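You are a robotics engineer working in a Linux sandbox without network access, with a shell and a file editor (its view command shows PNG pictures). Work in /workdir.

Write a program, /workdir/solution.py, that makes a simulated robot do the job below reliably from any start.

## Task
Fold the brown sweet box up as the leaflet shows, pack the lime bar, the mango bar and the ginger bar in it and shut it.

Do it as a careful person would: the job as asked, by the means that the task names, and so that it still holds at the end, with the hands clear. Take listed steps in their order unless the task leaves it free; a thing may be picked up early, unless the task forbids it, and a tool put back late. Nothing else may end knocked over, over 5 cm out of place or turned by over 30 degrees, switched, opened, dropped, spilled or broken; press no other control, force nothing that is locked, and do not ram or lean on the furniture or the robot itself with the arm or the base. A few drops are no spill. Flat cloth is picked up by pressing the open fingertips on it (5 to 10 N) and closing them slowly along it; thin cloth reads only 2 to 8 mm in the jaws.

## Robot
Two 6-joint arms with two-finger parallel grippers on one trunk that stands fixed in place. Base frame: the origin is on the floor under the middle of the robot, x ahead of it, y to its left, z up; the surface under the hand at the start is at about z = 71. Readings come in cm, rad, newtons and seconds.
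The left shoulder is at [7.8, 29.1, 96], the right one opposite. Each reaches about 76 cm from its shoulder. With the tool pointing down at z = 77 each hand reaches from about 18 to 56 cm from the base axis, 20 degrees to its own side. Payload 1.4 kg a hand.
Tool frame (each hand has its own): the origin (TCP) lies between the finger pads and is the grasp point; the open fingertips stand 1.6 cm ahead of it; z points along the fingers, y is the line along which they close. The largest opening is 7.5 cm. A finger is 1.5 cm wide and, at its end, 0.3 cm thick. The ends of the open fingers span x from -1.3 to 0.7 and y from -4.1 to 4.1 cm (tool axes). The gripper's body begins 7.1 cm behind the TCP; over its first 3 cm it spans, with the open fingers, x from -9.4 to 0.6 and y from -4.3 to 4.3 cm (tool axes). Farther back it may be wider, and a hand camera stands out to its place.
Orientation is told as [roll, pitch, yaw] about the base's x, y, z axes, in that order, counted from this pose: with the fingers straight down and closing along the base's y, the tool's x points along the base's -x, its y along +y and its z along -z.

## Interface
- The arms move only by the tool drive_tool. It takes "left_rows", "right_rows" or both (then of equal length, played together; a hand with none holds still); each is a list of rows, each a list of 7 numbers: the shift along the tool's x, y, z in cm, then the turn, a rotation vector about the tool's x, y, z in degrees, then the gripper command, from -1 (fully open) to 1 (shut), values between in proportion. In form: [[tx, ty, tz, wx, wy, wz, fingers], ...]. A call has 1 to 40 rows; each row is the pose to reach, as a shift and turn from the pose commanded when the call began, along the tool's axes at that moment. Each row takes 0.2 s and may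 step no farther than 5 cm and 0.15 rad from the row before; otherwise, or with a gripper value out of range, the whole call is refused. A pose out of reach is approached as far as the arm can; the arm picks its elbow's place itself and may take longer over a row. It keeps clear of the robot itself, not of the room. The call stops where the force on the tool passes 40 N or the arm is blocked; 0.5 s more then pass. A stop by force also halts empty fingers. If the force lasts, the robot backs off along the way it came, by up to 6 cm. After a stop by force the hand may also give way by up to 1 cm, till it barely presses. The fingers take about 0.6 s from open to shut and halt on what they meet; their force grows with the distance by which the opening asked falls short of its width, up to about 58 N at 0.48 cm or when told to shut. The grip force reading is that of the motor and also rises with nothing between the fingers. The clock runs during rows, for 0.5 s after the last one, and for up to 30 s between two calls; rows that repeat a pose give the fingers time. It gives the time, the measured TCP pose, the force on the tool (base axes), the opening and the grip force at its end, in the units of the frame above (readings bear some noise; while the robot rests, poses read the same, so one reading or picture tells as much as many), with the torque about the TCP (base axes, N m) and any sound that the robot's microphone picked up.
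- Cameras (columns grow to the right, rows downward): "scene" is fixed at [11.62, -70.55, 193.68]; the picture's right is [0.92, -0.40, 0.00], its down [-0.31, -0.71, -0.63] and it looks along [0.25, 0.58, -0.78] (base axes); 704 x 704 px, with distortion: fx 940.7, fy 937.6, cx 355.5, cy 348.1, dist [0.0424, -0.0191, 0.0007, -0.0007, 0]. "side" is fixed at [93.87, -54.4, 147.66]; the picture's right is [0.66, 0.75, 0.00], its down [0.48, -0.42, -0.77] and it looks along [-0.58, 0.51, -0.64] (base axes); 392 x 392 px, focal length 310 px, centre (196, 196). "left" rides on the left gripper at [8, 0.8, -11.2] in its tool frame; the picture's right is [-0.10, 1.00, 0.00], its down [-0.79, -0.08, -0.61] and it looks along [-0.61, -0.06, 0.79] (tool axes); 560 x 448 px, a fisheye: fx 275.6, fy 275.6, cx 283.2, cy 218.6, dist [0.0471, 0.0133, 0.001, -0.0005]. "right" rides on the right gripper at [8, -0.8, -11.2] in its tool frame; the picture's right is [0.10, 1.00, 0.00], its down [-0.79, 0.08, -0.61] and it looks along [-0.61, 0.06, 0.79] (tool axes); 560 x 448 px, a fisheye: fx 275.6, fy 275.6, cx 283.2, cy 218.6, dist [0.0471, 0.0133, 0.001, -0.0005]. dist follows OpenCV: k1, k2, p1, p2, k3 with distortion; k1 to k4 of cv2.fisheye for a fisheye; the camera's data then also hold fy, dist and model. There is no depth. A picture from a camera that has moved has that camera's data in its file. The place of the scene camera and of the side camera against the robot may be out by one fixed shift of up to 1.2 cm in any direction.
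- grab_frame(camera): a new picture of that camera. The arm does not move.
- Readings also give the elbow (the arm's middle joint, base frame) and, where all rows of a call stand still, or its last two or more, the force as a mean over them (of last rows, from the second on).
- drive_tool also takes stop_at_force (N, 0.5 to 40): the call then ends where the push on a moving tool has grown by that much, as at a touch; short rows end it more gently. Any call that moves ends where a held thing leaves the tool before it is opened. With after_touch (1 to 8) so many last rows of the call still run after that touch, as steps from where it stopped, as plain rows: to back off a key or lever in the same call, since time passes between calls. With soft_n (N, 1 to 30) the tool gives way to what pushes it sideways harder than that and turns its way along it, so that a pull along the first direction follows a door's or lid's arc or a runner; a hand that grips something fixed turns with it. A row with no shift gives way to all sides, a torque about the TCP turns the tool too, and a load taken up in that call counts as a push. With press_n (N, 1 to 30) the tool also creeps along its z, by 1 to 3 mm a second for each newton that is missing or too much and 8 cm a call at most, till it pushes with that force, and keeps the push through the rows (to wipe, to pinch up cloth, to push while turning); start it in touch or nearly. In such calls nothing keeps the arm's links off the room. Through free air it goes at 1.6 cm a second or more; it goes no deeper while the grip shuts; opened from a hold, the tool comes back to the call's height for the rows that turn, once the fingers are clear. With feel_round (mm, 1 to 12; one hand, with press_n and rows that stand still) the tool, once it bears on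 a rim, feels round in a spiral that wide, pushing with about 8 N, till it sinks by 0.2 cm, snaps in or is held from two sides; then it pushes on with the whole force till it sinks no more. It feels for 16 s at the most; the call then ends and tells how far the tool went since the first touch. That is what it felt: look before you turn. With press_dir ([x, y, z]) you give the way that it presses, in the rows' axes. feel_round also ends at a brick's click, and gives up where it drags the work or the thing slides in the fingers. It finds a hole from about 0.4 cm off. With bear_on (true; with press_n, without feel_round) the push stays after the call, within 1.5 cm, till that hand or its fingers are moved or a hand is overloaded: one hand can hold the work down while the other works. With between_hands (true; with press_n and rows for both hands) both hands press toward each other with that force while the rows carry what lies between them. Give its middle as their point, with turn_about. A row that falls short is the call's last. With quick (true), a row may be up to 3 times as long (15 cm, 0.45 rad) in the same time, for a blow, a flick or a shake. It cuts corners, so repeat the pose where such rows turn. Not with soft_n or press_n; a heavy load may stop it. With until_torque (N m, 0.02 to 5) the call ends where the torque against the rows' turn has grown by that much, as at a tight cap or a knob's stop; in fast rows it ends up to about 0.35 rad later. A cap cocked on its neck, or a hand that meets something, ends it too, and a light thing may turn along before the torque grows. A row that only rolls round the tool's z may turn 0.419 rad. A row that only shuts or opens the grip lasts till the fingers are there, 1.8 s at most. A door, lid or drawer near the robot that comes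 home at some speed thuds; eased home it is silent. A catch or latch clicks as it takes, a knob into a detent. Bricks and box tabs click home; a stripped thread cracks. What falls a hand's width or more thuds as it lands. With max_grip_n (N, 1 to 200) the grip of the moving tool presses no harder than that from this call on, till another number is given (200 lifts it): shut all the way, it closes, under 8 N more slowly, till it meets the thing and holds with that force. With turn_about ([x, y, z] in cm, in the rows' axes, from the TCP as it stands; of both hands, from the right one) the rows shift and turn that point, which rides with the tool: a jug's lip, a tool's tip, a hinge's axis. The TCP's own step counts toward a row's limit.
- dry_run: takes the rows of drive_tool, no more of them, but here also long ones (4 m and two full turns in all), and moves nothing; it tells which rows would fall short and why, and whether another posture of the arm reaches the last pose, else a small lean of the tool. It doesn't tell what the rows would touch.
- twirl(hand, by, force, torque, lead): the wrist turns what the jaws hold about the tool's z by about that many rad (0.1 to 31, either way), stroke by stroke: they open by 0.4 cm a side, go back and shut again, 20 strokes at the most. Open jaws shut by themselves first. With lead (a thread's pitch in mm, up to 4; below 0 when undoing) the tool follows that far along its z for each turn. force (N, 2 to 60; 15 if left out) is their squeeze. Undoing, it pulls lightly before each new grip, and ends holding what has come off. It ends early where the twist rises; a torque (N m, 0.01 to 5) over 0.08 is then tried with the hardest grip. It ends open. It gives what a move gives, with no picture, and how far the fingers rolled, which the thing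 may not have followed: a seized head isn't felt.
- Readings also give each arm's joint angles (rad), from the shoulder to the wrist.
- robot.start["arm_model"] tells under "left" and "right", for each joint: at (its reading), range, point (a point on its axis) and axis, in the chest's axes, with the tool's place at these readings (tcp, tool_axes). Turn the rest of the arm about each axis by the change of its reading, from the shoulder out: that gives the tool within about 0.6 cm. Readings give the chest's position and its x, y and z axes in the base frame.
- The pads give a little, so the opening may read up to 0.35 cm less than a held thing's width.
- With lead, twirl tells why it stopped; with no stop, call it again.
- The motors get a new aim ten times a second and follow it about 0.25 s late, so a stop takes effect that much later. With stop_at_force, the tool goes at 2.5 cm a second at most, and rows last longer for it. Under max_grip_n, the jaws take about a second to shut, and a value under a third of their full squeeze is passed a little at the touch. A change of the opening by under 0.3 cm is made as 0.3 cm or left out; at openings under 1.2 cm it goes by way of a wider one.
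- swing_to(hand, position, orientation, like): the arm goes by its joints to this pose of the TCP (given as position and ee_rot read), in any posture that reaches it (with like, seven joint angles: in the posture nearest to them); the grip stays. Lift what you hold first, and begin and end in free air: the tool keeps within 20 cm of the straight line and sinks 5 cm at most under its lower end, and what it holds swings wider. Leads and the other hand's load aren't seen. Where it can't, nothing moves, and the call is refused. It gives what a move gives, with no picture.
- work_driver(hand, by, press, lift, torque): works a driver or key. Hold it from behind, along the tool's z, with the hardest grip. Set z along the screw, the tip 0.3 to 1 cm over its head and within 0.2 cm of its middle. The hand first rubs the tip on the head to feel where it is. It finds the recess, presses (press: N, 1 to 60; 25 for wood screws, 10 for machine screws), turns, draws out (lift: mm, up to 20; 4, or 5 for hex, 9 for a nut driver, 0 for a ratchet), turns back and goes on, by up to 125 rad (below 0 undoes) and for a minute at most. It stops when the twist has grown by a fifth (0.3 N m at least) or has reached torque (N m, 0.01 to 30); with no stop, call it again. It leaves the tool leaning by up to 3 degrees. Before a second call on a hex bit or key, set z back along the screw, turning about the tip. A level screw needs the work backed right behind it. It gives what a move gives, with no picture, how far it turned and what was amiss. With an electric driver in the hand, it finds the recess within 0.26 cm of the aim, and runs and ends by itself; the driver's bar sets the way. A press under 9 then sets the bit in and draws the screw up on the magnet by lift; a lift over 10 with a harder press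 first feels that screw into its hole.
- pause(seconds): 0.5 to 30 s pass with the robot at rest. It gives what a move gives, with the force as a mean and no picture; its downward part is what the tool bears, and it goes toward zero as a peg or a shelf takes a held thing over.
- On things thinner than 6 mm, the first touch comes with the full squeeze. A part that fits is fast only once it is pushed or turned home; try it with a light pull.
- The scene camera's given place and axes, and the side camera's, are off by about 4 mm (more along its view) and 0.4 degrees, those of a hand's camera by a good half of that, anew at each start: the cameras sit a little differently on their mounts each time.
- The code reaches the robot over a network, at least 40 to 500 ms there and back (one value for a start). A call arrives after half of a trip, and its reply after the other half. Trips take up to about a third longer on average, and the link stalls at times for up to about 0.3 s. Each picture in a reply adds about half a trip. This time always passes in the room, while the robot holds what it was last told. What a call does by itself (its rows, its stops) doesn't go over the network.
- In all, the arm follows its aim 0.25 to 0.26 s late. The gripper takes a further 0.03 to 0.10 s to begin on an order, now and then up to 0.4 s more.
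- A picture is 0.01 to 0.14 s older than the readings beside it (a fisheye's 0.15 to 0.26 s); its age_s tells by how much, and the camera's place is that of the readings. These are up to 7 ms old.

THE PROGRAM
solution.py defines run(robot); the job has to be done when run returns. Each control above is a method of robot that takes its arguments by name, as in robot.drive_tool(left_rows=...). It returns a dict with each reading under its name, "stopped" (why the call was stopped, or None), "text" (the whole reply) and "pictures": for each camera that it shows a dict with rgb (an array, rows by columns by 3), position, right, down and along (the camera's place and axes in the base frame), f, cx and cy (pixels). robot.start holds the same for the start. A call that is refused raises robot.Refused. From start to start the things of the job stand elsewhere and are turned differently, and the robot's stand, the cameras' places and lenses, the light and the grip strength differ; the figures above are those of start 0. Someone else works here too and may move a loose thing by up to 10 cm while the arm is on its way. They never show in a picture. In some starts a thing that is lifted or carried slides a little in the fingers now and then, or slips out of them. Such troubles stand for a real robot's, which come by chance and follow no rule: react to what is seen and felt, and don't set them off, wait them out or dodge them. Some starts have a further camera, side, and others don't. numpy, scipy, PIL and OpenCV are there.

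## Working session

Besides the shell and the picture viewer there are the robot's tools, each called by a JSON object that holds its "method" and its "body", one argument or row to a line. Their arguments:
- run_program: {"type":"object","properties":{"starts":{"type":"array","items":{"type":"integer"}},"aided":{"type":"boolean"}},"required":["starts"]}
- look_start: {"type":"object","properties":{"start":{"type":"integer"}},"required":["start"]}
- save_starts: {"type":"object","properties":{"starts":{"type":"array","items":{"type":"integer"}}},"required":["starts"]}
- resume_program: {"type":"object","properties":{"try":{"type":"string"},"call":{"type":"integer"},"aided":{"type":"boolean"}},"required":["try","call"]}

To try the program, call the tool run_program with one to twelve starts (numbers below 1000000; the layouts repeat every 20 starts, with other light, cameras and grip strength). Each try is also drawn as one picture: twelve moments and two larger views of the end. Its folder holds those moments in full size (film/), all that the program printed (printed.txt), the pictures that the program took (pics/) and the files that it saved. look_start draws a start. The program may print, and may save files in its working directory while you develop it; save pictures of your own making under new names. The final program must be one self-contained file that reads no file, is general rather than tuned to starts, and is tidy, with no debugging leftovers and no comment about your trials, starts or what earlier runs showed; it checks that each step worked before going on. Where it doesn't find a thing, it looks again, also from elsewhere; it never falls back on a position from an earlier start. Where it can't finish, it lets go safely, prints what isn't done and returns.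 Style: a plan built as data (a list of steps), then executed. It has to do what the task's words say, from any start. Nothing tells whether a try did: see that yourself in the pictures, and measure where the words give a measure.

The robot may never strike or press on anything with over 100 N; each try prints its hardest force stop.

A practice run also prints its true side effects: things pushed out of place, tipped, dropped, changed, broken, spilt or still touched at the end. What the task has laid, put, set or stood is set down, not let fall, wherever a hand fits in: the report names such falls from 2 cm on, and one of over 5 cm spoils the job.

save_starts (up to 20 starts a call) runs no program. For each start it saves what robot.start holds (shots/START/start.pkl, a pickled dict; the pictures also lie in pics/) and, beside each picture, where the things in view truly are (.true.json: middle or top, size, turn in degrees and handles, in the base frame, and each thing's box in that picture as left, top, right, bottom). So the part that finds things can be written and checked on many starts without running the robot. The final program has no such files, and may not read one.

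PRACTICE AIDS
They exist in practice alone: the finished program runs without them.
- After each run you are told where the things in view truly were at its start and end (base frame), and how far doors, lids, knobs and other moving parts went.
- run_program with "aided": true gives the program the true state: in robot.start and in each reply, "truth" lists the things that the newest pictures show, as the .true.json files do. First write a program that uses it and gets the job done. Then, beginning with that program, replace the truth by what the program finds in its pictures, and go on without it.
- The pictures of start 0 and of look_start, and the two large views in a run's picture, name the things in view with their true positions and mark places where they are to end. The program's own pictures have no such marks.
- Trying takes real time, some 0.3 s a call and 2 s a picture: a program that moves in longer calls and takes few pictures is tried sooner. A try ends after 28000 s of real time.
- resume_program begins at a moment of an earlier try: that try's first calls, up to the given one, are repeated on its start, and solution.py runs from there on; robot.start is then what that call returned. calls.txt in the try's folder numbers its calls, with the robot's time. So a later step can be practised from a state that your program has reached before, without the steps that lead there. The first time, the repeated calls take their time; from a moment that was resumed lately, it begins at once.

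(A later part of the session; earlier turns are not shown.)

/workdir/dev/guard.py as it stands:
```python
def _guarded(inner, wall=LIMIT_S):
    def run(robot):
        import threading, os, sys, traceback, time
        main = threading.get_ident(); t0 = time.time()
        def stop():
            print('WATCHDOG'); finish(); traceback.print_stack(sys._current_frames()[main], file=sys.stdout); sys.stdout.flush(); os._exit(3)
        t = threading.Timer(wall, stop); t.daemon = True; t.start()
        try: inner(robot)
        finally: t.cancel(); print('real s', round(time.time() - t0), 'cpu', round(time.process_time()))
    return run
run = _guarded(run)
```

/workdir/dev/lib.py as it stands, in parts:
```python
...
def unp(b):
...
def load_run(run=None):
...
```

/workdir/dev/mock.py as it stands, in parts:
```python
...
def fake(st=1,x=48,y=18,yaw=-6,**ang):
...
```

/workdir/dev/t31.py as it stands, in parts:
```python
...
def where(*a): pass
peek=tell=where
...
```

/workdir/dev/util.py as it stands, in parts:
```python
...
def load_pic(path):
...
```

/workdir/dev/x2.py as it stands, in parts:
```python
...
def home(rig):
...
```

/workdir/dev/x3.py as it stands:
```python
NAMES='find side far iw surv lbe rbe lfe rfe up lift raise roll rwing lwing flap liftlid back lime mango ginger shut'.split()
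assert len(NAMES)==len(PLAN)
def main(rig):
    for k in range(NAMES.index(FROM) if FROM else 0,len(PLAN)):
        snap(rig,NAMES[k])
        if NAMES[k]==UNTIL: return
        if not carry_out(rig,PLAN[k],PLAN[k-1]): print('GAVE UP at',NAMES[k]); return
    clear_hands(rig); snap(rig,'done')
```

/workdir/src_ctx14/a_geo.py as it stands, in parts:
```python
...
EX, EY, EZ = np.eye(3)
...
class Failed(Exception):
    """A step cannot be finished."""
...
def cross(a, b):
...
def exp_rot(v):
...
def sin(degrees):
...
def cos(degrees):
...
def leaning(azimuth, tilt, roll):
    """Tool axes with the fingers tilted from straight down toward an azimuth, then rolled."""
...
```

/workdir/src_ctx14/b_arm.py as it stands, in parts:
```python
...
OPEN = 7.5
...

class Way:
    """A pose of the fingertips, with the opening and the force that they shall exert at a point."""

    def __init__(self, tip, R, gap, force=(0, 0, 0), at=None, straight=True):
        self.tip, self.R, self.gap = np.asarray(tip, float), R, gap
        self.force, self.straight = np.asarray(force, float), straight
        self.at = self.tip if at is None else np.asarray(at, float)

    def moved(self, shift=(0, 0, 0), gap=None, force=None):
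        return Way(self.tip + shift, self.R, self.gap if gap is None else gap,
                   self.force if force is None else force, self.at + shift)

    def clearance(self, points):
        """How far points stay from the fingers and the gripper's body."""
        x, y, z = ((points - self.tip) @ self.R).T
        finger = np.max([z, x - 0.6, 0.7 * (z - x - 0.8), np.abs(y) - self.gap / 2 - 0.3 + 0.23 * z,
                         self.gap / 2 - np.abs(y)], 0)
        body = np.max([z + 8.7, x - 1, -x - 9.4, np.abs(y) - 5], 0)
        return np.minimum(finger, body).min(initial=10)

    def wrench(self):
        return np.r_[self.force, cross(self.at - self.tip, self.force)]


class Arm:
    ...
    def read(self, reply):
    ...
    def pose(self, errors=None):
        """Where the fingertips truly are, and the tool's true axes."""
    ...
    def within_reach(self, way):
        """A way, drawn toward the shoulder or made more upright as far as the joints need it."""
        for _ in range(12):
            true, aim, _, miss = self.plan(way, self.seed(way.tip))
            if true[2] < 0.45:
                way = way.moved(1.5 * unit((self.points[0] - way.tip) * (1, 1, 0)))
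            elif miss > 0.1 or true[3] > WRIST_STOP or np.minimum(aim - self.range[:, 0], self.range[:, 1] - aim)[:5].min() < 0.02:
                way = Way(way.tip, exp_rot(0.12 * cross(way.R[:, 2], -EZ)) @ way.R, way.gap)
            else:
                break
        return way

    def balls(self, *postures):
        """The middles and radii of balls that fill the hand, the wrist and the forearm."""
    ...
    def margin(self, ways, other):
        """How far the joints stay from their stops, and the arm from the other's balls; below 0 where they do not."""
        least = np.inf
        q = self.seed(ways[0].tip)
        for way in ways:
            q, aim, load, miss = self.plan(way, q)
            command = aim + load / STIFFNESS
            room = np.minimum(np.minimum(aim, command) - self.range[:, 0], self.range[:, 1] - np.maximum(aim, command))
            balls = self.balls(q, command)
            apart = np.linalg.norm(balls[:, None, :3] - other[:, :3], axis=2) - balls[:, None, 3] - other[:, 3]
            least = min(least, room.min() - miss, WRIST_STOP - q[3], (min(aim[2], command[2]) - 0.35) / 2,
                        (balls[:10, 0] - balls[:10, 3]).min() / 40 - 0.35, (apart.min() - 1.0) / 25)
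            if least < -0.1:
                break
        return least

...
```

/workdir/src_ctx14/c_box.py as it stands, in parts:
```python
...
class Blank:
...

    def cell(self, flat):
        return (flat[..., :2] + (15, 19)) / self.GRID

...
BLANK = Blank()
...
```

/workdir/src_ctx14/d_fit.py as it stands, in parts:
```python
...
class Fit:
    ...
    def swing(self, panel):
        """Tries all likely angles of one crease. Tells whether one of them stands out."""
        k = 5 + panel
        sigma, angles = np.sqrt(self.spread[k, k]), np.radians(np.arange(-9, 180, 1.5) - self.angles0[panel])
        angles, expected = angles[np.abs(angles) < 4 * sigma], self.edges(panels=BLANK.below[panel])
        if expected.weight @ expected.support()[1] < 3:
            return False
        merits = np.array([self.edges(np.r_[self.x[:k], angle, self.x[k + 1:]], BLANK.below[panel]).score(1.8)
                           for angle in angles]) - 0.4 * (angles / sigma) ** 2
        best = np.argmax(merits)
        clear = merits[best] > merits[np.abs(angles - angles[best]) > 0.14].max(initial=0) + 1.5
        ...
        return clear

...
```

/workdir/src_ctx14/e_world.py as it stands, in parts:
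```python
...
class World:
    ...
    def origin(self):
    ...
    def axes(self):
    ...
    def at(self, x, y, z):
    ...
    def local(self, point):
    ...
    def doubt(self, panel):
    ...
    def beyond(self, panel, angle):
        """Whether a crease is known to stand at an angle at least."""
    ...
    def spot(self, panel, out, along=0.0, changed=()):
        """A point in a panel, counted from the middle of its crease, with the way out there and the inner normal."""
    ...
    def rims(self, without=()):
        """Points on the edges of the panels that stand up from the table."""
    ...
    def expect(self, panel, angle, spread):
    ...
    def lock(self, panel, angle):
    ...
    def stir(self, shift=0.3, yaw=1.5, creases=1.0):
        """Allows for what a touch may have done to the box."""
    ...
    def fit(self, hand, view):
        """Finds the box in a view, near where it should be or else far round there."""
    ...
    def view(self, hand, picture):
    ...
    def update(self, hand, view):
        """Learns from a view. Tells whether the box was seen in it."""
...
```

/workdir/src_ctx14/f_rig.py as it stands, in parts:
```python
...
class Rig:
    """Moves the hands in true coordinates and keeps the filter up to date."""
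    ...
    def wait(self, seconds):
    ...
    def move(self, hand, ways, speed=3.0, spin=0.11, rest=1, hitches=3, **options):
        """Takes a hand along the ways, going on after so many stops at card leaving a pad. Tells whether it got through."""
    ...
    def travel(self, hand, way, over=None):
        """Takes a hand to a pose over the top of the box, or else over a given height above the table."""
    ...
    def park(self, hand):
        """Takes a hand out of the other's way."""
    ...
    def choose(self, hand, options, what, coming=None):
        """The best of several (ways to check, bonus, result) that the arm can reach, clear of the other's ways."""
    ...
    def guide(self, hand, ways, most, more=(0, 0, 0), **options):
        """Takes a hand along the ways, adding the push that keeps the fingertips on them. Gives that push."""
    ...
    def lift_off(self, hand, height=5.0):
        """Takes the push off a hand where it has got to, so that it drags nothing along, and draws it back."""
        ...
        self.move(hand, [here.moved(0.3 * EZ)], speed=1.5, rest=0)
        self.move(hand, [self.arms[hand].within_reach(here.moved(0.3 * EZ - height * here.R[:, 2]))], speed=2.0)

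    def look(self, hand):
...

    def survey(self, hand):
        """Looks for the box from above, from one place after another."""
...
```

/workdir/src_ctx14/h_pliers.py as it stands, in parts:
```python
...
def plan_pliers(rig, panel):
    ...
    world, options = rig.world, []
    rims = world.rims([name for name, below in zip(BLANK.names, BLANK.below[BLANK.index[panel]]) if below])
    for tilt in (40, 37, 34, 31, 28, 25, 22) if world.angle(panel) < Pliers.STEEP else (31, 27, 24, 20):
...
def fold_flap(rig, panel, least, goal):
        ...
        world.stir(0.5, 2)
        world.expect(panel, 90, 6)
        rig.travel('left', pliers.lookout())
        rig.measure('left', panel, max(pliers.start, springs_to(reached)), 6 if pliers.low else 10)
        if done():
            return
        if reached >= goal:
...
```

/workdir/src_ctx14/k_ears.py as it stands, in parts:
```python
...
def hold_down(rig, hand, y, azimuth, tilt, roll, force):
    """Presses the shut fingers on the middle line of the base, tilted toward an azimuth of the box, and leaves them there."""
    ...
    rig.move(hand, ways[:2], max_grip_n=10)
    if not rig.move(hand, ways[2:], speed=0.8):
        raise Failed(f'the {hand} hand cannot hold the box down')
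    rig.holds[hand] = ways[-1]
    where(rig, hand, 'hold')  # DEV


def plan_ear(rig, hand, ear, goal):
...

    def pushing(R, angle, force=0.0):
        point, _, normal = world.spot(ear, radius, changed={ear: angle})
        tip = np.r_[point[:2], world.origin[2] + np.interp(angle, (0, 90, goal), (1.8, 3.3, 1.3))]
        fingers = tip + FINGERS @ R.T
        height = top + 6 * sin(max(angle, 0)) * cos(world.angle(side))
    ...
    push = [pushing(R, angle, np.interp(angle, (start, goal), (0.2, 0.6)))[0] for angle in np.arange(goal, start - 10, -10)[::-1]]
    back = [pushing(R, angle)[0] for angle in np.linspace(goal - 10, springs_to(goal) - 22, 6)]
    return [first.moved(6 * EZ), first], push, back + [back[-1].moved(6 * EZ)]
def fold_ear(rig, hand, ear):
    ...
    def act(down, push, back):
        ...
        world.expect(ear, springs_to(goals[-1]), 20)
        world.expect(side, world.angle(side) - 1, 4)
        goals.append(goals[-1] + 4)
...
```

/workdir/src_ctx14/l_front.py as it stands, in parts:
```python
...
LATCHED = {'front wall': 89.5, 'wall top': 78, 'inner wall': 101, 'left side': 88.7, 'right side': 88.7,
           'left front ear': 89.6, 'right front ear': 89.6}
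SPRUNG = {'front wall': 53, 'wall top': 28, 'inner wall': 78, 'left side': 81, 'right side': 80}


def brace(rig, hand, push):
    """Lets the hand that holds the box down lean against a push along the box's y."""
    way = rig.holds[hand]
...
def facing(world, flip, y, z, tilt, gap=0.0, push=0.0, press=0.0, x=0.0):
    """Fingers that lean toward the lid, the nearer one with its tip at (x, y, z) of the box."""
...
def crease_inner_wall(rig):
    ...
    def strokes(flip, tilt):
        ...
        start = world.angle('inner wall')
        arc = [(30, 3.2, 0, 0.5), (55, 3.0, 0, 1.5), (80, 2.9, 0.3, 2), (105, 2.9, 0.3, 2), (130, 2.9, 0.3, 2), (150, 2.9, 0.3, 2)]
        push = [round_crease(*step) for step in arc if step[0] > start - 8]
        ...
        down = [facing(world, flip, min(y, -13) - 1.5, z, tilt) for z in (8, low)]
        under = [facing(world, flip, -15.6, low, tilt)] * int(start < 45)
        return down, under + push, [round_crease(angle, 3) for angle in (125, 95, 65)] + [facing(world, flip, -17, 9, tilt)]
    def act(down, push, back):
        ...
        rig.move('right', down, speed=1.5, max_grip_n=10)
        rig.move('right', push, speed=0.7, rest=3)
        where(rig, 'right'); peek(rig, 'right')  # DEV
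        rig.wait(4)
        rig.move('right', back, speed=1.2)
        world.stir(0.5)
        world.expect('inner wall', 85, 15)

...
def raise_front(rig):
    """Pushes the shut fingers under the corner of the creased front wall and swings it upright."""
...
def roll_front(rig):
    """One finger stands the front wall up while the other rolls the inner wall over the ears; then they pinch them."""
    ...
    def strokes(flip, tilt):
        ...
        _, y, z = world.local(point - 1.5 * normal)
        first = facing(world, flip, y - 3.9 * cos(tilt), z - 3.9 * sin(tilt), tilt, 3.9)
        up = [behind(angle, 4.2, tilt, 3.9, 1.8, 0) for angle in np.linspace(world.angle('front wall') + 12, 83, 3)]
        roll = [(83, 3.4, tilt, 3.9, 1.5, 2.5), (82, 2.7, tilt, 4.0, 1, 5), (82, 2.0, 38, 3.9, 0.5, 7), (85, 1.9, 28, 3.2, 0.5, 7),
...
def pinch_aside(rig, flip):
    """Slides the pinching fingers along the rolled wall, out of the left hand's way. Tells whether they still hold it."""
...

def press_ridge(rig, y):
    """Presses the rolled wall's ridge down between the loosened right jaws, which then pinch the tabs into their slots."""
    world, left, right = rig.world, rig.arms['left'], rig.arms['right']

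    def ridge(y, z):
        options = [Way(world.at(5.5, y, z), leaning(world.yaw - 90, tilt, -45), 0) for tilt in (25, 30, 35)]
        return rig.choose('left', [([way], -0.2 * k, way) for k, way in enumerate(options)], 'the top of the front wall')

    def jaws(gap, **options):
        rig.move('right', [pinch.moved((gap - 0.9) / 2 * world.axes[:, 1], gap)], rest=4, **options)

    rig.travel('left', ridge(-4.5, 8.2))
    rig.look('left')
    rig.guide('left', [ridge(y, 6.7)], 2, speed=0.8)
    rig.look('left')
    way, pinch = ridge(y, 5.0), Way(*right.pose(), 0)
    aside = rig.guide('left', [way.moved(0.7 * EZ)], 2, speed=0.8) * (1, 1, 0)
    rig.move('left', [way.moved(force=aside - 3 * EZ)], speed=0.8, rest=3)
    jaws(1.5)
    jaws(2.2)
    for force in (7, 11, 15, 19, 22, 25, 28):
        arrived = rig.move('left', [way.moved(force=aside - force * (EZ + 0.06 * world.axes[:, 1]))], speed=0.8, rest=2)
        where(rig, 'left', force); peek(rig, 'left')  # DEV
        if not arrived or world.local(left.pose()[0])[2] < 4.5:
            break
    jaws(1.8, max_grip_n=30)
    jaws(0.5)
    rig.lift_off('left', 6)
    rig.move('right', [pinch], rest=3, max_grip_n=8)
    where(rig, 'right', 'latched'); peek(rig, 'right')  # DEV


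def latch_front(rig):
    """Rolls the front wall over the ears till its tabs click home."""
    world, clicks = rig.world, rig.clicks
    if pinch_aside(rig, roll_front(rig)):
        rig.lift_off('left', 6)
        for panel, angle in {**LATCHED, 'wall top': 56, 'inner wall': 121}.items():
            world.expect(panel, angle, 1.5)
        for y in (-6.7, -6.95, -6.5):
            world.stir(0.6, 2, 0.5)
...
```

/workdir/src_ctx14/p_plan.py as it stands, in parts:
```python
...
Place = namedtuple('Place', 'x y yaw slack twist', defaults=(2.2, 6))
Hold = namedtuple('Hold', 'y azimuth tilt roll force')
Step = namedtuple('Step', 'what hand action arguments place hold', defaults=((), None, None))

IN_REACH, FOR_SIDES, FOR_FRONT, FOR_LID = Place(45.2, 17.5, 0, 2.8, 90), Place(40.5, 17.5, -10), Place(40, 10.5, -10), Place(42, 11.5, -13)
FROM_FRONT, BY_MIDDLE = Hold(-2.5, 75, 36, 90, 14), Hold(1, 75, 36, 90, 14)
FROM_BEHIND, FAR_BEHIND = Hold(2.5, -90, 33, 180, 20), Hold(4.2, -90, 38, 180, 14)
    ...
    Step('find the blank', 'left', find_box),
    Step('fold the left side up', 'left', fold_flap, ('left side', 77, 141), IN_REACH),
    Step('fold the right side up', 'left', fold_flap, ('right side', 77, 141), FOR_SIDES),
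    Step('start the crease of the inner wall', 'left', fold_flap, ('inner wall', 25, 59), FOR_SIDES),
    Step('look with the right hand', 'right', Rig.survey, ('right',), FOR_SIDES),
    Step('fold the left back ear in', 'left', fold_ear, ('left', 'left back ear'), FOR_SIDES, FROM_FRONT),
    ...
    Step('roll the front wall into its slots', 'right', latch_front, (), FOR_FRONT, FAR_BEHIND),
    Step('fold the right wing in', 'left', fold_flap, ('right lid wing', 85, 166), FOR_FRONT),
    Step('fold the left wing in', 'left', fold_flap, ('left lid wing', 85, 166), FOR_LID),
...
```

```bash
cd /workdir
python3 - <<'EOF'
import re
def sub(f,a,b,n=1):
    s=open(f).read(); assert s.count(a)>=1,(f,a); open(f,'w').write(s.replace(a,b) if n==0 else s.replace(a,b,n))
# body clearance
sub('src/b_arm.py',"""                way = Way(way.tip, exp_rot(0.12 * cross(way.R[:, 2], -EZ)) @ way.R, way.gap)
            else:""","""                way = Way(way.tip, exp_rot(0.12 * cross(way.R[:, 2], -EZ)) @ way.R, way.gap)
            elif off_body(self.balls(true)) < 1:
                way = way.moved(EX)
            else:""")
sub('src/b_arm.py',"(balls[:10, 0] - balls[:10, 3]).min() / 40 - 0.35,","off_body(balls) / 40,")
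sub('src/b_arm.py',"""class Way:""",'''def off_body(balls):
    """How far the balls of a hand and its wrist stay ahead of the robot's own beam."""
    return (balls[:10, 0] - balls[:10, 3]).min() - 14


class Way:''')
sub('src/b_arm.py','"""A way, drawn toward the shoulder or made more upright as far as the joints need it."""','"""A way, shifted or made more upright as far as the joints and the robot\'s body need it."""')
sub('src/d_fit.py',"np.arange(-9, 180, 1.5)","np.arange(-21, 180, 1.5)")
# lift_off
sub('src/f_rig.py',"""        self.move(hand, [self.arms[hand].within_reach(here.moved(0.3 * EZ - height * here.R[:, 2]))], speed=2.0)
""","""        for back in (-here.R[:, 2], EZ):
            if self.move(hand, [self.arms[hand].within_reach(here.moved(0.3 * EZ + height * back))], speed=2.0):
                return
""")
sub('src/f_rig.py','''    def survey(self, hand):''','''    def suppose(self, hand, cases, spread):
        """Takes, of several sets of the creases' angles, the one that the last view bears out best."""
        def merit(case):
            for panel, angle in case.items():
                self.world.expect(panel, angle, spread)
            return self.world.fit(hand, self.view)[0].merit

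        merit(max(cases, key=merit))
        self.world.update(hand, self.view)

    def survey(self, hand):''')
# hold_down
sub('src/k_ears.py',"""    if not rig.move(hand, ways[2:], speed=0.8):
        raise Failed(f'the {hand} hand cannot hold the box down')
    rig.holds[hand] = ways[-1]
    where(rig, hand, 'hold')  # DEV
""","""    for share in (1, 0.75, 0.55):
        pressing = [way.moved(force=share * way.force) for way in ways[2:]]
        if rig.move(hand, pressing, speed=0.8):
            rig.holds[hand] = pressing[-1]
            where(rig, hand, 'hold')  # DEV
            return
    raise Failed(f'the {hand} hand cannot hold the box down')
""")
# ears
sub('src/k_ears.py',"""    def pushing(R, angle, force=0.0):
        point, _, normal = world.spot(ear, radius, changed={ear: angle})
        tip = np.r_[point[:2], world.origin[2] + np.interp(angle, (0, 90, goal), (1.8, 3.3, 1.3))]
""","""    def pushing(R, angle, force=0.0, heights=(1.8, 2.8, 1.5)):
        point, _, normal = world.spot(ear, radius, changed={ear: angle})
        rise = radius * sin(max(angle, 0)) * max(0, cos(world.angle(side)))
        tip = np.r_[point[:2], world.origin[2] + rise + np.interp(angle, (0, 90, goal), heights)]
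""")
sub('src/k_ears.py',"back = [pushing(R, angle)[0] for angle","back = [pushing(R, angle, heights=(1.0, 1.1, 1.5))[0] for angle")
sub('src/k_ears.py',"world.expect(side, world.angle(side) - 1, 4)","world.expect(side, world.angle(side) - 1, 3.5)")
# fold_flap: ears bend back
sub('src/h_pliers.py',"""        world.expect(panel, 90, 6)
        rig.travel""","""        world.expect(panel, 90, 6)
        if reached > 130:
            for ear in BLANK.borne_by(panel):
                world.expect(ear, (135 - reached) / 3, 3.9)
        rig.travel""")
sub('src/h_pliers.py',"rims = world.rims([name for name, below in zip(BLANK.names, BLANK.below[BLANK.index[panel]]) if below])","rims = world.rims([panel] + BLANK.borne_by(panel))")
sub('src/c_box.py',"""    def cell(self, flat):""","""    def borne_by(self, panel):
        return [name for name, parent in zip(self.names, self.parent) if parent == self.index[panel]]

    def cell(self, flat):""")
# inner wall
sub('src/l_front.py',"arc = [(30, 3.2, 0, 0.5), (55, 3.0, 0, 1.5), (80, 2.9, 0.3, 2), (105, 2.9, 0.3, 2), (130, 2.9, 0.3, 2), (150, 2.9, 0.3, 2)]",
 "arc = [(30, 3.5, 0, 0.5), (45, 3.4, 0, 1.5), (62, 3.3, 0, 2), (82, 3.1, 0, 2), (105, 3, 0.3, 2), (130, 3, 0.3, 2), (150, 3, 0.3, 2)]")
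sub('src/l_front.py',"under = [facing(world, flip, -15.6, low, tilt)]","under = [facing(world, flip, -16, low, tilt)]")
sub('src/l_front.py',"""        rig.move('right', push, speed=0.7, rest=3)
        where(rig, 'right'); peek(rig, 'right')  # DEV
        rig.wait(4)
        rig.move('right', back, speed=1.2)
        world.stir(0.5)
        world.expect('inner wall', 85, 15)""","""        rig.guide('right', push, 3, speed=0.7)
        where(rig, 'right'); peek(rig, 'right')  # DEV
        rig.wait(4)
        rig.move('right', back, speed=1.2)
        world.stir(0.5)
        world.expect('inner wall', 85, 15)""")
# roll: first pose
sub('src/l_front.py',"""        first = facing(world, flip, y - 3.9 * cos(tilt), z - 3.9 * sin(tilt), tilt, 3.9)
""","""        outer = world.local(world.spot('front wall', 4.7)[0])[1]
        first = facing(world, flip, min(y - 3.9 * cos(tilt), outer - 1.5), z - 3.9 * sin(tilt), tilt, 3.9)
""")
s=open('src/l_front.py').read()
a=s.index('def press_ridge'); 
s=s[:a]+'''def press_ridge(rig, y):
    """Presses the rolled wall's ridge down, while the right jaws slide the tabs over their slots and ease off."""
    world, right, clicks = rig.world, rig.arms['right'], rig.clicks

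    def ridge(y, z):
        options = [Way(world.at(5.5, y, z), leaning(world.yaw - 90, tilt, -45), 0) for tilt in (25, 30, 35)]
        return rig.choose('left', [([way], -0.2 * k, way) for k, way in enumerate(options)], 'the top of the front wall')

    rig.travel('left', ridge(-4.5, 8.2))
    rig.look('left')
    rig.guide('left', [ridge(y, 6.7)], 2, speed=0.8)
    rig.look('left')
    way, pinch = ridge(y, 5.0), Way(*right.pose(), 0)
    aside = rig.guide('left', [way.moved(0.7 * EZ)], 2, speed=0.8) * (1, 1, 0)
    rig.move('left', [way.moved(force=aside - 3 * EZ)], speed=0.8, rest=3)
    for force, gap, grip in RIDGE_WORK:
        rig.holds['left'] = way.moved(force=aside - force * (EZ + 0.06 * world.axes[:, 1]))
        rig.move('right', [pinch.moved(max(0, gap - 0.9) / 2 * world.axes[:, 1], gap)], rest=4, max_grip_n=grip)
        rig.move('left', [rig.holds['left']], speed=0.5, rest=2)
        where(rig, 'left', (force, gap, grip, right.opening, right.grip)); peek(rig, 'left', 'front wall', 'wall top', 'inner wall')  # DEV
        if rig.clicks > clicks:
            break
    rig.lift_off('left', 6)
    rig.move('right', [pinch], rest=3, max_grip_n=6)
    where(rig, 'right', 'latched'); peek(rig, 'right')  # DEV


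def latch_front(rig):
    """Rolls the front wall over the ears till its tabs click home."""
    world, clicks = rig.world, rig.clicks
    if not world.beyond('front wall', 30):
        raise_front(rig)
    if pinch_aside(rig, roll_front(rig)):
        rig.lift_off('left', 6)
        for panel, angle in {**LATCHED, 'wall top': 56, 'inner wall': 121}.items():
            world.expect(panel, angle, 1.5)
        for y in (-6.7, -6.55, -6.85):
            if rig.clicks == clicks:
                world.stir(0.6, 2, 0.5)
                press_ridge(rig, y)
    if 'left' in rig.holds:
        rig.lift_off('left', 6)
    rig.park('left')
    here = Way(*rig.arms['right'].pose(), 4 if rig.clicks > clicks else OPEN)
    rig.move('right', [here], rest=4)
    rig.move('right', [rig.arms['right'].within_reach(here.moved(7 * EZ))], speed=1.5)
    rig.park('right')
    world.stir(0.6, 2)
    if rig.clicks > clicks:
        for panel, angle in LATCHED.items():
            world.lock(panel, angle)
    else:
        for panel, angle in SPRUNG.items():
            world.expect(panel, angle, 6)
    rig.survey('left')
    if rig.clicks == clicks:
        rig.suppose('left', [{'front wall': wall, 'wall top': top, 'inner wall': inner}
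                             for wall in (15, 35, 52) for top, inner in ((0, 65), (0, 85), (28, 78), (45, 68))], 6)
    if not world.beyond('front wall', 84):
        raise Failed('the tabs of the front wall do not click home')
'''
s=s.replace("""'right side': 80}
""","""'right side': 80}
# The left hand's push on the ridge, and the opening and the hardest grip of the right jaws, one after the other.
RIDGE_WORK = [(10, 0, 6), (18, 0, 6), (25, 0, 6), (25, 0, 30), (25, 0, 6), (25, 1.5, 6), (25, 2.2, 6), (28, 2.2, 6),
              (25, 1.7, 30), (25, 0, 30), (25, 0, 6), (28, 0, 6), (28, 1.2, 6)]
""").replace("'left side': 81, 'right side': 80}","'left side': 85, 'right side': 85}")
open('src/l_front.py','w').write(s)
sub('src/p_plan.py',"""    Step('fold the right side up', 'left', fold_flap, ('right side', 77, 141), FOR_SIDES),
    Step('start the crease of the inner wall', 'left', fold_flap, ('inner wall', 25, 59), FOR_SIDES),
""","""    Step('press the left side over', 'left', fold_flap, ('left side', 85, 158), FOR_SIDES),
    Step('start the crease of the inner wall', 'left', fold_flap, ('inner wall', 24, 56), FOR_SIDES),
    Step('fold the right side up', 'left', fold_flap, ('right side', 68, 138), FOR_SIDES),
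    Step('press the right side over', 'left', fold_flap, ('right side', 85, 158), FOR_SIDES),
""")
sub('src/p_plan.py',"('left side', 77, 141)","('left side', 68, 138)")
sub('src/p_plan.py',"Hold(-2.5, 75, 36, 90, 14)","Hold(-2.5, 75, 36, 90, 12)")
sub('dev/x3.py',"find side far iw surv","find side side2 iw far far2 surv")
EOF
cat dev/t31.py
```

```text
# dry run of the whole plan: real Rig.move/track against a perfect kinematic robot, looks are faked
exec(open('/workdir/dev/lib.py').read())
def where(*a): pass
peek=tell=where
def truth_of(r): return {}
class R0:
    class Refused(Exception): pass
    def __init__(s,st): s.start=load_start(st); s.n=0; s.t=0
    def pause(s,seconds): s.t+=seconds; return {}
def dry(st,x,y,yaw,noise=0):
    rig=Rig(R0(st)); w=rig.world; w.x[:4]=x,y,73.15,np.radians(yaw); w.placed=True; rig.misfit=0
    def send(arm,rows,options):
        rig.robot.n+=1; rig.robot.t+=0.2*len(rows)+0.7
        last=arm.chain(arm.command)[:2]
        for r in rows:
            p=arm.chain(r[0])[:2]
            assert np.linalg.norm(p[0]-TIP*p[1][:,2]-last[0]+TIP*last[1][:,2])<5 and np.linalg.norm(log_rot(p[1]@last[1].T))<0.15
            last=p
        arm.command,arm.gap,arm.aim,arm.load=rows[-1]; arm.q=arm.aim.copy(); arm.opening=max(arm.gap,rig.width if arm.name=='right' else 0); arm.grip=20 if arm.gap<5 else 0
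        if options.get('max_grip_n')==30 and arm.gap==1.8: rig.clicks+=2
        return {'stopped':None}
    rig.send=send; rig.width=0
    def look(h):
        rig.robot.t+=1
        for k in range(4,18): w.reset(k,w.x[k],0.01)
        return True
    rig.look=look
    bars={n:Bar((x,-11,74.7),-91,BAR) for n,x in (('lime',42),('mango',50),('ginger',58))}
    globals()['find_bar']=lambda r,n: bars[n]
    def lb(r,bar,grasp,x): LB(r,bar,grasp,x); bar.middle=w.at(x,0.9,1); bar.yaw=w.yaw+90
    globals()['lay_bar']=lb
    for k,step in enumerate(PLAN[1:],1):
        rig.width=1.0 if step.action is latch_front else 3.6 if step.action is pack_bar else 0
        t=rig.robot.t; ok=carry_out(rig,step,PLAN[k-1])
        print(f'{step.what} {ok} {rig.robot.t-t:.0f}s box {w.origin[:2].round(1)} {w.yaw:.0f}')
        if not ok: break
    clear_hands(rig); print(rig.robot.n,rig.robot.t)
LB=lay_bar; PRY=pry
def pry(r,p,goal,t): return min(goal,PRY(r,p,goal,t)+20)
import builtins
_p=print
def print(*a,**k):
    if not str(a[0]).startswith('  '): _p(*a,**k)
if __name__=='__main__': dry(1,48,18,-6)
```

```bash
cd /workdir && sed -i "s/arm.gap==1.8: rig.clicks/arm.gap==1.7: rig.clicks/" dev/t31.py && python3 dev/t31.py && cat > dev/t33.py <<'EOF'
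exec(open('/workdir/dev/mock.py').read())
def print(*a,**k): pass
import builtins
for yaw in (-16,-10,-4):
  builtins.print('yaw',yaw)
  for y in (8.5,10.5,12.5):
    o=[]
    for x in (38.5,40,41.5,43,44.5):
        rig=fake(1,x,y,yaw,left_side=86,right_side=86,left_front_ear=86,right_front_ear=86,left_back_ear=86,right_back_ear=86,front_wall=50,inner_wall=67)
        rig.guide=lambda h,ways,*a,**k: (rig.move(h,ways),np.zeros(3))[1]
        rig.travel=lambda h,way,**k: rig.move(h,[way]); rig.lift_off=lambda *a:0
        try:
            st='hold'; hold_down(rig,'left',*FAR_BEHIND); st='roll'; flip=roll_front(rig); st='pinch'; pinch_aside(rig,flip); a=rig.arms['right']
            b=off_body(a.balls(a.q)); m=a.margin([Way(*a.pose(),1)],np.array([[0,0,0,0.]]))
            for p,v in {**LATCHED,'wall top':56,'inner wall':121}.items(): rig.world.expect(p,v,1)
            st='ridge'; press_ridge(rig,-6.7); o.append(f'{x}: ok f{flip:.0f} body {b:.1f} m {m:.2f}')
        except Failed as e: o.append(f'{x}: {st}')
    builtins.print('  y',y,' | '.join(o))
EOF
python3 dev/t33.py
```

```text
fold the left side up True 130s box [45.2 17.5] -6
press the left side over True 53s box [40.5 17.5] -10
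start the crease of the inner wall True 39s box [40.5 17.5] -10
fold the right side up True 115s box [40.5 17.5] -10
press the right side over True 37s box [40.5 17.5] -10
look with the right hand True 10s box [40.5 17.5] -10
fold the left back ear in True 31s box [40.5 17.5] -10
fold the right back ear in True 19s box [40.5 17.5] -10
fold the left front ear in True 47s box [40.5 17.5] -10
fold the right front ear in True 20s box [40.5 17.5] -10
crease the inner wall True 26s box [40.5 17.5] -10
crease the front wall True 24s box [40.5 17.5] -10
fold the front wall up True 22s box [40.5 17.5] -10
roll the front wall into its slots True 137s box [40.  10.5] -10
fold the right wing in True 116s box [40.  10.5] -10
fold the left wing in True 130s box [42.  11.5] -13
fold the flap of the lid in True 108s box [42.  11.5] -13
crease the back wall True 43s box [42.  11.5] -13
fold the back wall up True 27s box [42.  11.5] -13
20
pack the lime bar True 35s box [42.  11.5] -13
20
pack the mango bar True 24s box [42.  11.5] -13
20
pack the ginger bar True 25s box [42.  11.5] -13
shut the box True 78s box [42.  11.5] -13
485 1303.4999999999977
yaw -16
  y 8.5 38.5: ok f1 body 3.6 m 0.08 | 40: ok f1 body 5.1 m 0.12 | 41.5: ok f1 body 6.6 m 0.16 | 43: ok f1 body 8.1 m 0.20 | 44.5: ok f1 body 9.6 m 0.23
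  y 10.5 38.5: ok f1 body 3.6 m 0.08 | 40: ok f1 body 5.1 m 0.12 | 41.5: ok f1 body 6.6 m 0.16 | 43: ok f1 body 8.1 m 0.20 | 44.5: ok f1 body 9.6 m 0.23
  y 12.5 38.5: ok f1 body 3.6 m 0.08 | 40: ok f1 body 5.1 m 0.12 | 41.5: ok f1 body 6.6 m 0.16 | 43: ok f1 body 8.1 m 0.20 | 44.5: ok f1 body 9.6 m 0.23
yaw -10
  y 8.5 38.5: ok f1 body 3.9 m 0.09 | 40: ok f1 body 5.4 m 0.13 | 41.5: ok f1 body 6.9 m 0.17 | 43: ok f1 body 8.4 m 0.20 | 44.5: ok f1 body 9.9 m 0.24
  y 10.5 38.5: ok f1 body 3.8 m 0.09 | 40: ok f1 body 5.4 m 0.13 | 41.5: ok f1 body 6.9 m 0.17 | 43: ok f1 body 8.4 m 0.20 | 44.5: ok f1 body 9.9 m 0.24
  y 12.5 38.5: ok f1 body 3.8 m 0.09 | 40: ok f1 body 5.4 m 0.13 | 41.5: ok f1 body 6.9 m 0.17 | 43: ok f1 body 8.4 m 0.20 | 44.5: ok f1 body 9.9 m 0.24
yaw -4
  y 8.5 38.5: ok f1 body 4.3 m 0.10 | 40: ok f1 body 5.8 m 0.14 | 41.5: ok f1 body 7.4 m 0.18 | 43: ok f1 body 8.9 m 0.21 | 44.5: ok f1 body 10.4 m 0.25
  y 10.5 38.5: ok f1 body 4.3 m 0.10 | 40: ok f1 body 5.8 m 0.14 | 41.5: ok f1 body 7.4 m 0.18 | 43: ok f1 body 8.9 m 0.21 | 44.5: ok f1 body 10.4 m 0.25
  y 12.5 38.5: ok f1 body 4.3 m 0.10 | 40: ok f1 body 5.8 m 0.14 | 41.5: ok f1 body 7.3 m 0.18 | 43: ok f1 body 8.9 m 0.21 | 44.5: ok f1 body 10.4 m 0.25
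```

```bash
cd /workdir && python3 - <<'EOF'
def sub(f,a,b,n=1):
    s=open(f).read(); assert s.count(a)>=1,(f,a); open(f,'w').write(s.replace(a,b) if n==0 else s.replace(a,b,n))
sub('src/p_plan.py',"IN_REACH, FOR_SIDES, FOR_FRONT, FOR_LID = Place(45.2, 17.5, 0, 2.8, 90), Place(40.5, 17.5, -10), Place(40, 10.5, -10), Place(42, 11.5, -13)",
"IN_REACH, FOR_SIDES, FOR_FRONT = Place(45.2, 17.5, 0, 2.8, 90), Place(40.5, 17.5, -10), Place(42.3, 10.5, -10, 1.6)\nFOR_WING, FOR_LID = Place(40, 10.5, -10), Place(42, 11.5, -13)")
sub('src/p_plan.py',"('right lid wing', 85, 166), FOR_FRONT)","('right lid wing', 85, 166), FOR_WING)")
EOF
cat dev/lib.py | head -60; cat dev/bench3.py | head -30
```

```text
import sys,glob,json,pickle,time,os
sys.path.insert(0,'/workdir/dev')
from util import *
for f in sorted(glob.glob('/workdir/src/*.py')): exec(compile(open(f).read(),f,'exec'))
np.set_printoptions(precision=2,suppress=True,linewidth=170)
def draw(fit,s=1.5,text=''):
    e=fit.edges(); im=cv2.resize(fit.view.picture['rgb'],None,fx=s,fy=s,interpolation=cv2.INTER_CUBIC)
    sup,ins=e.support()
    for u,a,b,o in zip(e.pixels,sup,ins,e.sure):
        c=(0,0,255) if not b else ((0,255,0) if o else (0,255,255)) if a>0.4 else ((255,0,0) if o else (255,0,255))
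        cv2.circle(im,tuple(int(v) for v in ((u+0.5)*s-0.5)*16),24,c,-1,cv2.LINE_AA,4)
    cv2.putText(im,text,(5,im.shape[0]-10),0,0.55,(255,255,0),1,cv2.LINE_AA); return im
def sheet(ims,n,out='/workdir/v/a.png'):
    ims=list(ims); ims+=[ims[0]*0]*(-len(ims)%n)
    Image.fromarray(np.vstack([np.hstack(ims[k:k+n]) for k in range(0,len(ims),n)])).save(out)
def camR(p):
    u,_,v=np.linalg.svd(np.column_stack([p['right'],p['down'],p['along']])); return u@v
def loose_prior(Rb,tb,sp=1.2,sr=0.06):
    # camera error about a point 14 cm ahead of it
    c=Rb.T@(np.array([0,0,14.])-tb); M=np.eye(6); M[:3,3:]=np.array([cross(c,e) for e in np.eye(3)]).T
    S=np.eye(20)*np.radians(0.3)**2; S[:6,:6]=M@np.diag([sp**2]*3+[sr**2]*3)@M.T; return S
import io,types
class Loader(pickle.Unpickler):
    def find_class(s,m,n): return globals()[n] if m=='boxdev' else super().find_class(m,n)
def unp(b):
    w=Loader(io.BytesIO(b)).load()
    if isinstance(w,World): w.__dict__.setdefault('locked',np.zeros(14,bool))
    for a in (w.arms if isinstance(w,World) else w['arms']).values(): a.__dict__.setdefault('carried',None)
    return w
def rundir(run=None): return f'/workdir/runs/{run}' if run and os.path.isdir(f'/workdir/runs/{run}') else sorted(glob.glob(f'/workdir/runs/{run or ""}*'))[-1]
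def load_run(run=None):
    r=rundir(run); d=pickle.load(open(r+'/dev.pkl','rb')); g=[n for n,name,k,_ in d['log'] if name=='grab_frame']
    f=[p for p in sorted(glob.glob(r+'/pics/*.png'),key=lambda p:int(os.path.basename(p).split('_')[0])) if not os.path.basename(p).startswith('000')]
    d['pic']=dict(zip(g,f[-len(g):] if g else [])); d['dir']=r; return d
"""bench3.py [old] RUNS: perturbed-prior recovery"""
exec(open('/workdir/dev/lib.py').read())
args=sys.argv[1:]
if args[0]=='old':
    args=args[1:]; _d=Blank.depth; Blank.depth=lambda *a:_d(*a)[0]; exec(open('dev/d_fit_old.py').read()); exec(open('dev/e_world_old.py').read())
rng=np.random.default_rng(1)
for run in args:
    d=load_run(run); S=[];D=[];E=[];U=0;t0=time.time(); L=[l for l in d['looks'] if l[0] in d['pic'] and l[3]]
    for n,h,blob,T in L[::max(1,len(L)//24)]:
        w=unp(blob); p=load_pic(d['pic'][n]); v=w.view(h,p); T={t['name'].replace('brown sweet box','').strip():t for t in T}
        for k in BLANK.names[1:]:
            if k in T and abs(T[k]['now']-w.angle(k))>5: w.expect(k,T[k]['now'],2)
        seen,H,noise=w.linear(h,w.x); f=Fit(v,*seen,H@w.P@H.T+4*noise).solve(); S.append(f.share)
        C=[k for k in BLANK.names[1:] if k in T and T[k]['now']>5 and not ('front' in k or 'wall' in k) or k=='inner wall' and k in T and 5<T[k]['now']<90]
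        w.stir(0.5,2); w.x[[0,1,3]]+=rng.normal(size=3)*(0.5,0.5,0.035); k=None
        if C: k=C[rng.integers(len(C))]; w.expect(k,T[k]['now']+rng.normal()*8,10)
        seen,H,noise=w.linear(h,w.x); g=Fit(v,*seen,H@w.P@H.T+4*noise).solve()
        b=w.between(f.state(),g.state()); D.append(np.linalg.norm(b[:6]*(1,1,1,8,8,8)))
        if k:
            i=BLANK.index[k]
            if g.left_over()[5+i,5+i]<np.radians(4)**2: E.append(g.state()[2][i]-T[k]['now'])
            else: U+=1
    E=np.array(E+[0]); D=np.array(D)
    print(f"{run:12} n {len(S)} share {np.percentile(S,[0,20,50])} drift {np.percentile(D,[50,80])} lost {(D>0.6).sum()} | unsettled {U} wrong {(abs(E)>6).sum()} bias {np.median(E):.1f} mad {np.median(abs(E)):.1f} t {time.time()-t0:.0f}")
```

```bash
cd /workdir && cat > dev/t34.py <<'EOF'
exec(open('/workdir/dev/lib.py').read())
for run,ns in (('072_start0',(530,)),('072_start2',(745,804,865)),('072_start3',(538,))):
    d=load_run(run)
    for n,h,blob,T in d['looks']:
        if n not in ns: continue
        w=unp(blob); rig=Rig.__new__(Rig); rig.world=w; rig.arms=w.arms; p=load_pic(d['pic'][n]); rig.view=w.view(h,p); w.update(h,rig.view); t0=time.time()
        T={t['name'].replace('brown sweet box','').strip():t for t in T}
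        rig.suppose(h,[{'front wall': wall, 'wall top': top, 'inner wall': inner} for wall in (15, 35, 52) for top, inner in ((0, 65), (0, 85), (28, 78), (45, 68))], 6)
        print(run,n,[f"{w.angle(k):.0f}~{w.doubt(k):.0f}/{T[k]['now']}" for k in ('front wall','wall top','inner wall')],round(time.time()-t0))
EOF
python3 dev/t34.py
```

```text
072_start0 530 ['14~1/12.8', '1~4/0.1', '86~4/87.3'] 11
072_start2 745 ['52~1/53.1', '47~3/46.6', '69~3/70.2'] 50
072_start2 804 ['51~1/53.1', '45~4/44.1', '67~3/67.3'] 9
072_start2 865 ['57~2/52.3', '23~5/52.9', '70~4/46.8'] 10
072_start3 538 ['51~1/53.7', '2~5/1.3', '85~4/83.1'] 10
```

```bash
cd /workdir && LIMIT=4200 dev/mk.py dev/x3.py
```

```text
(no output)
```

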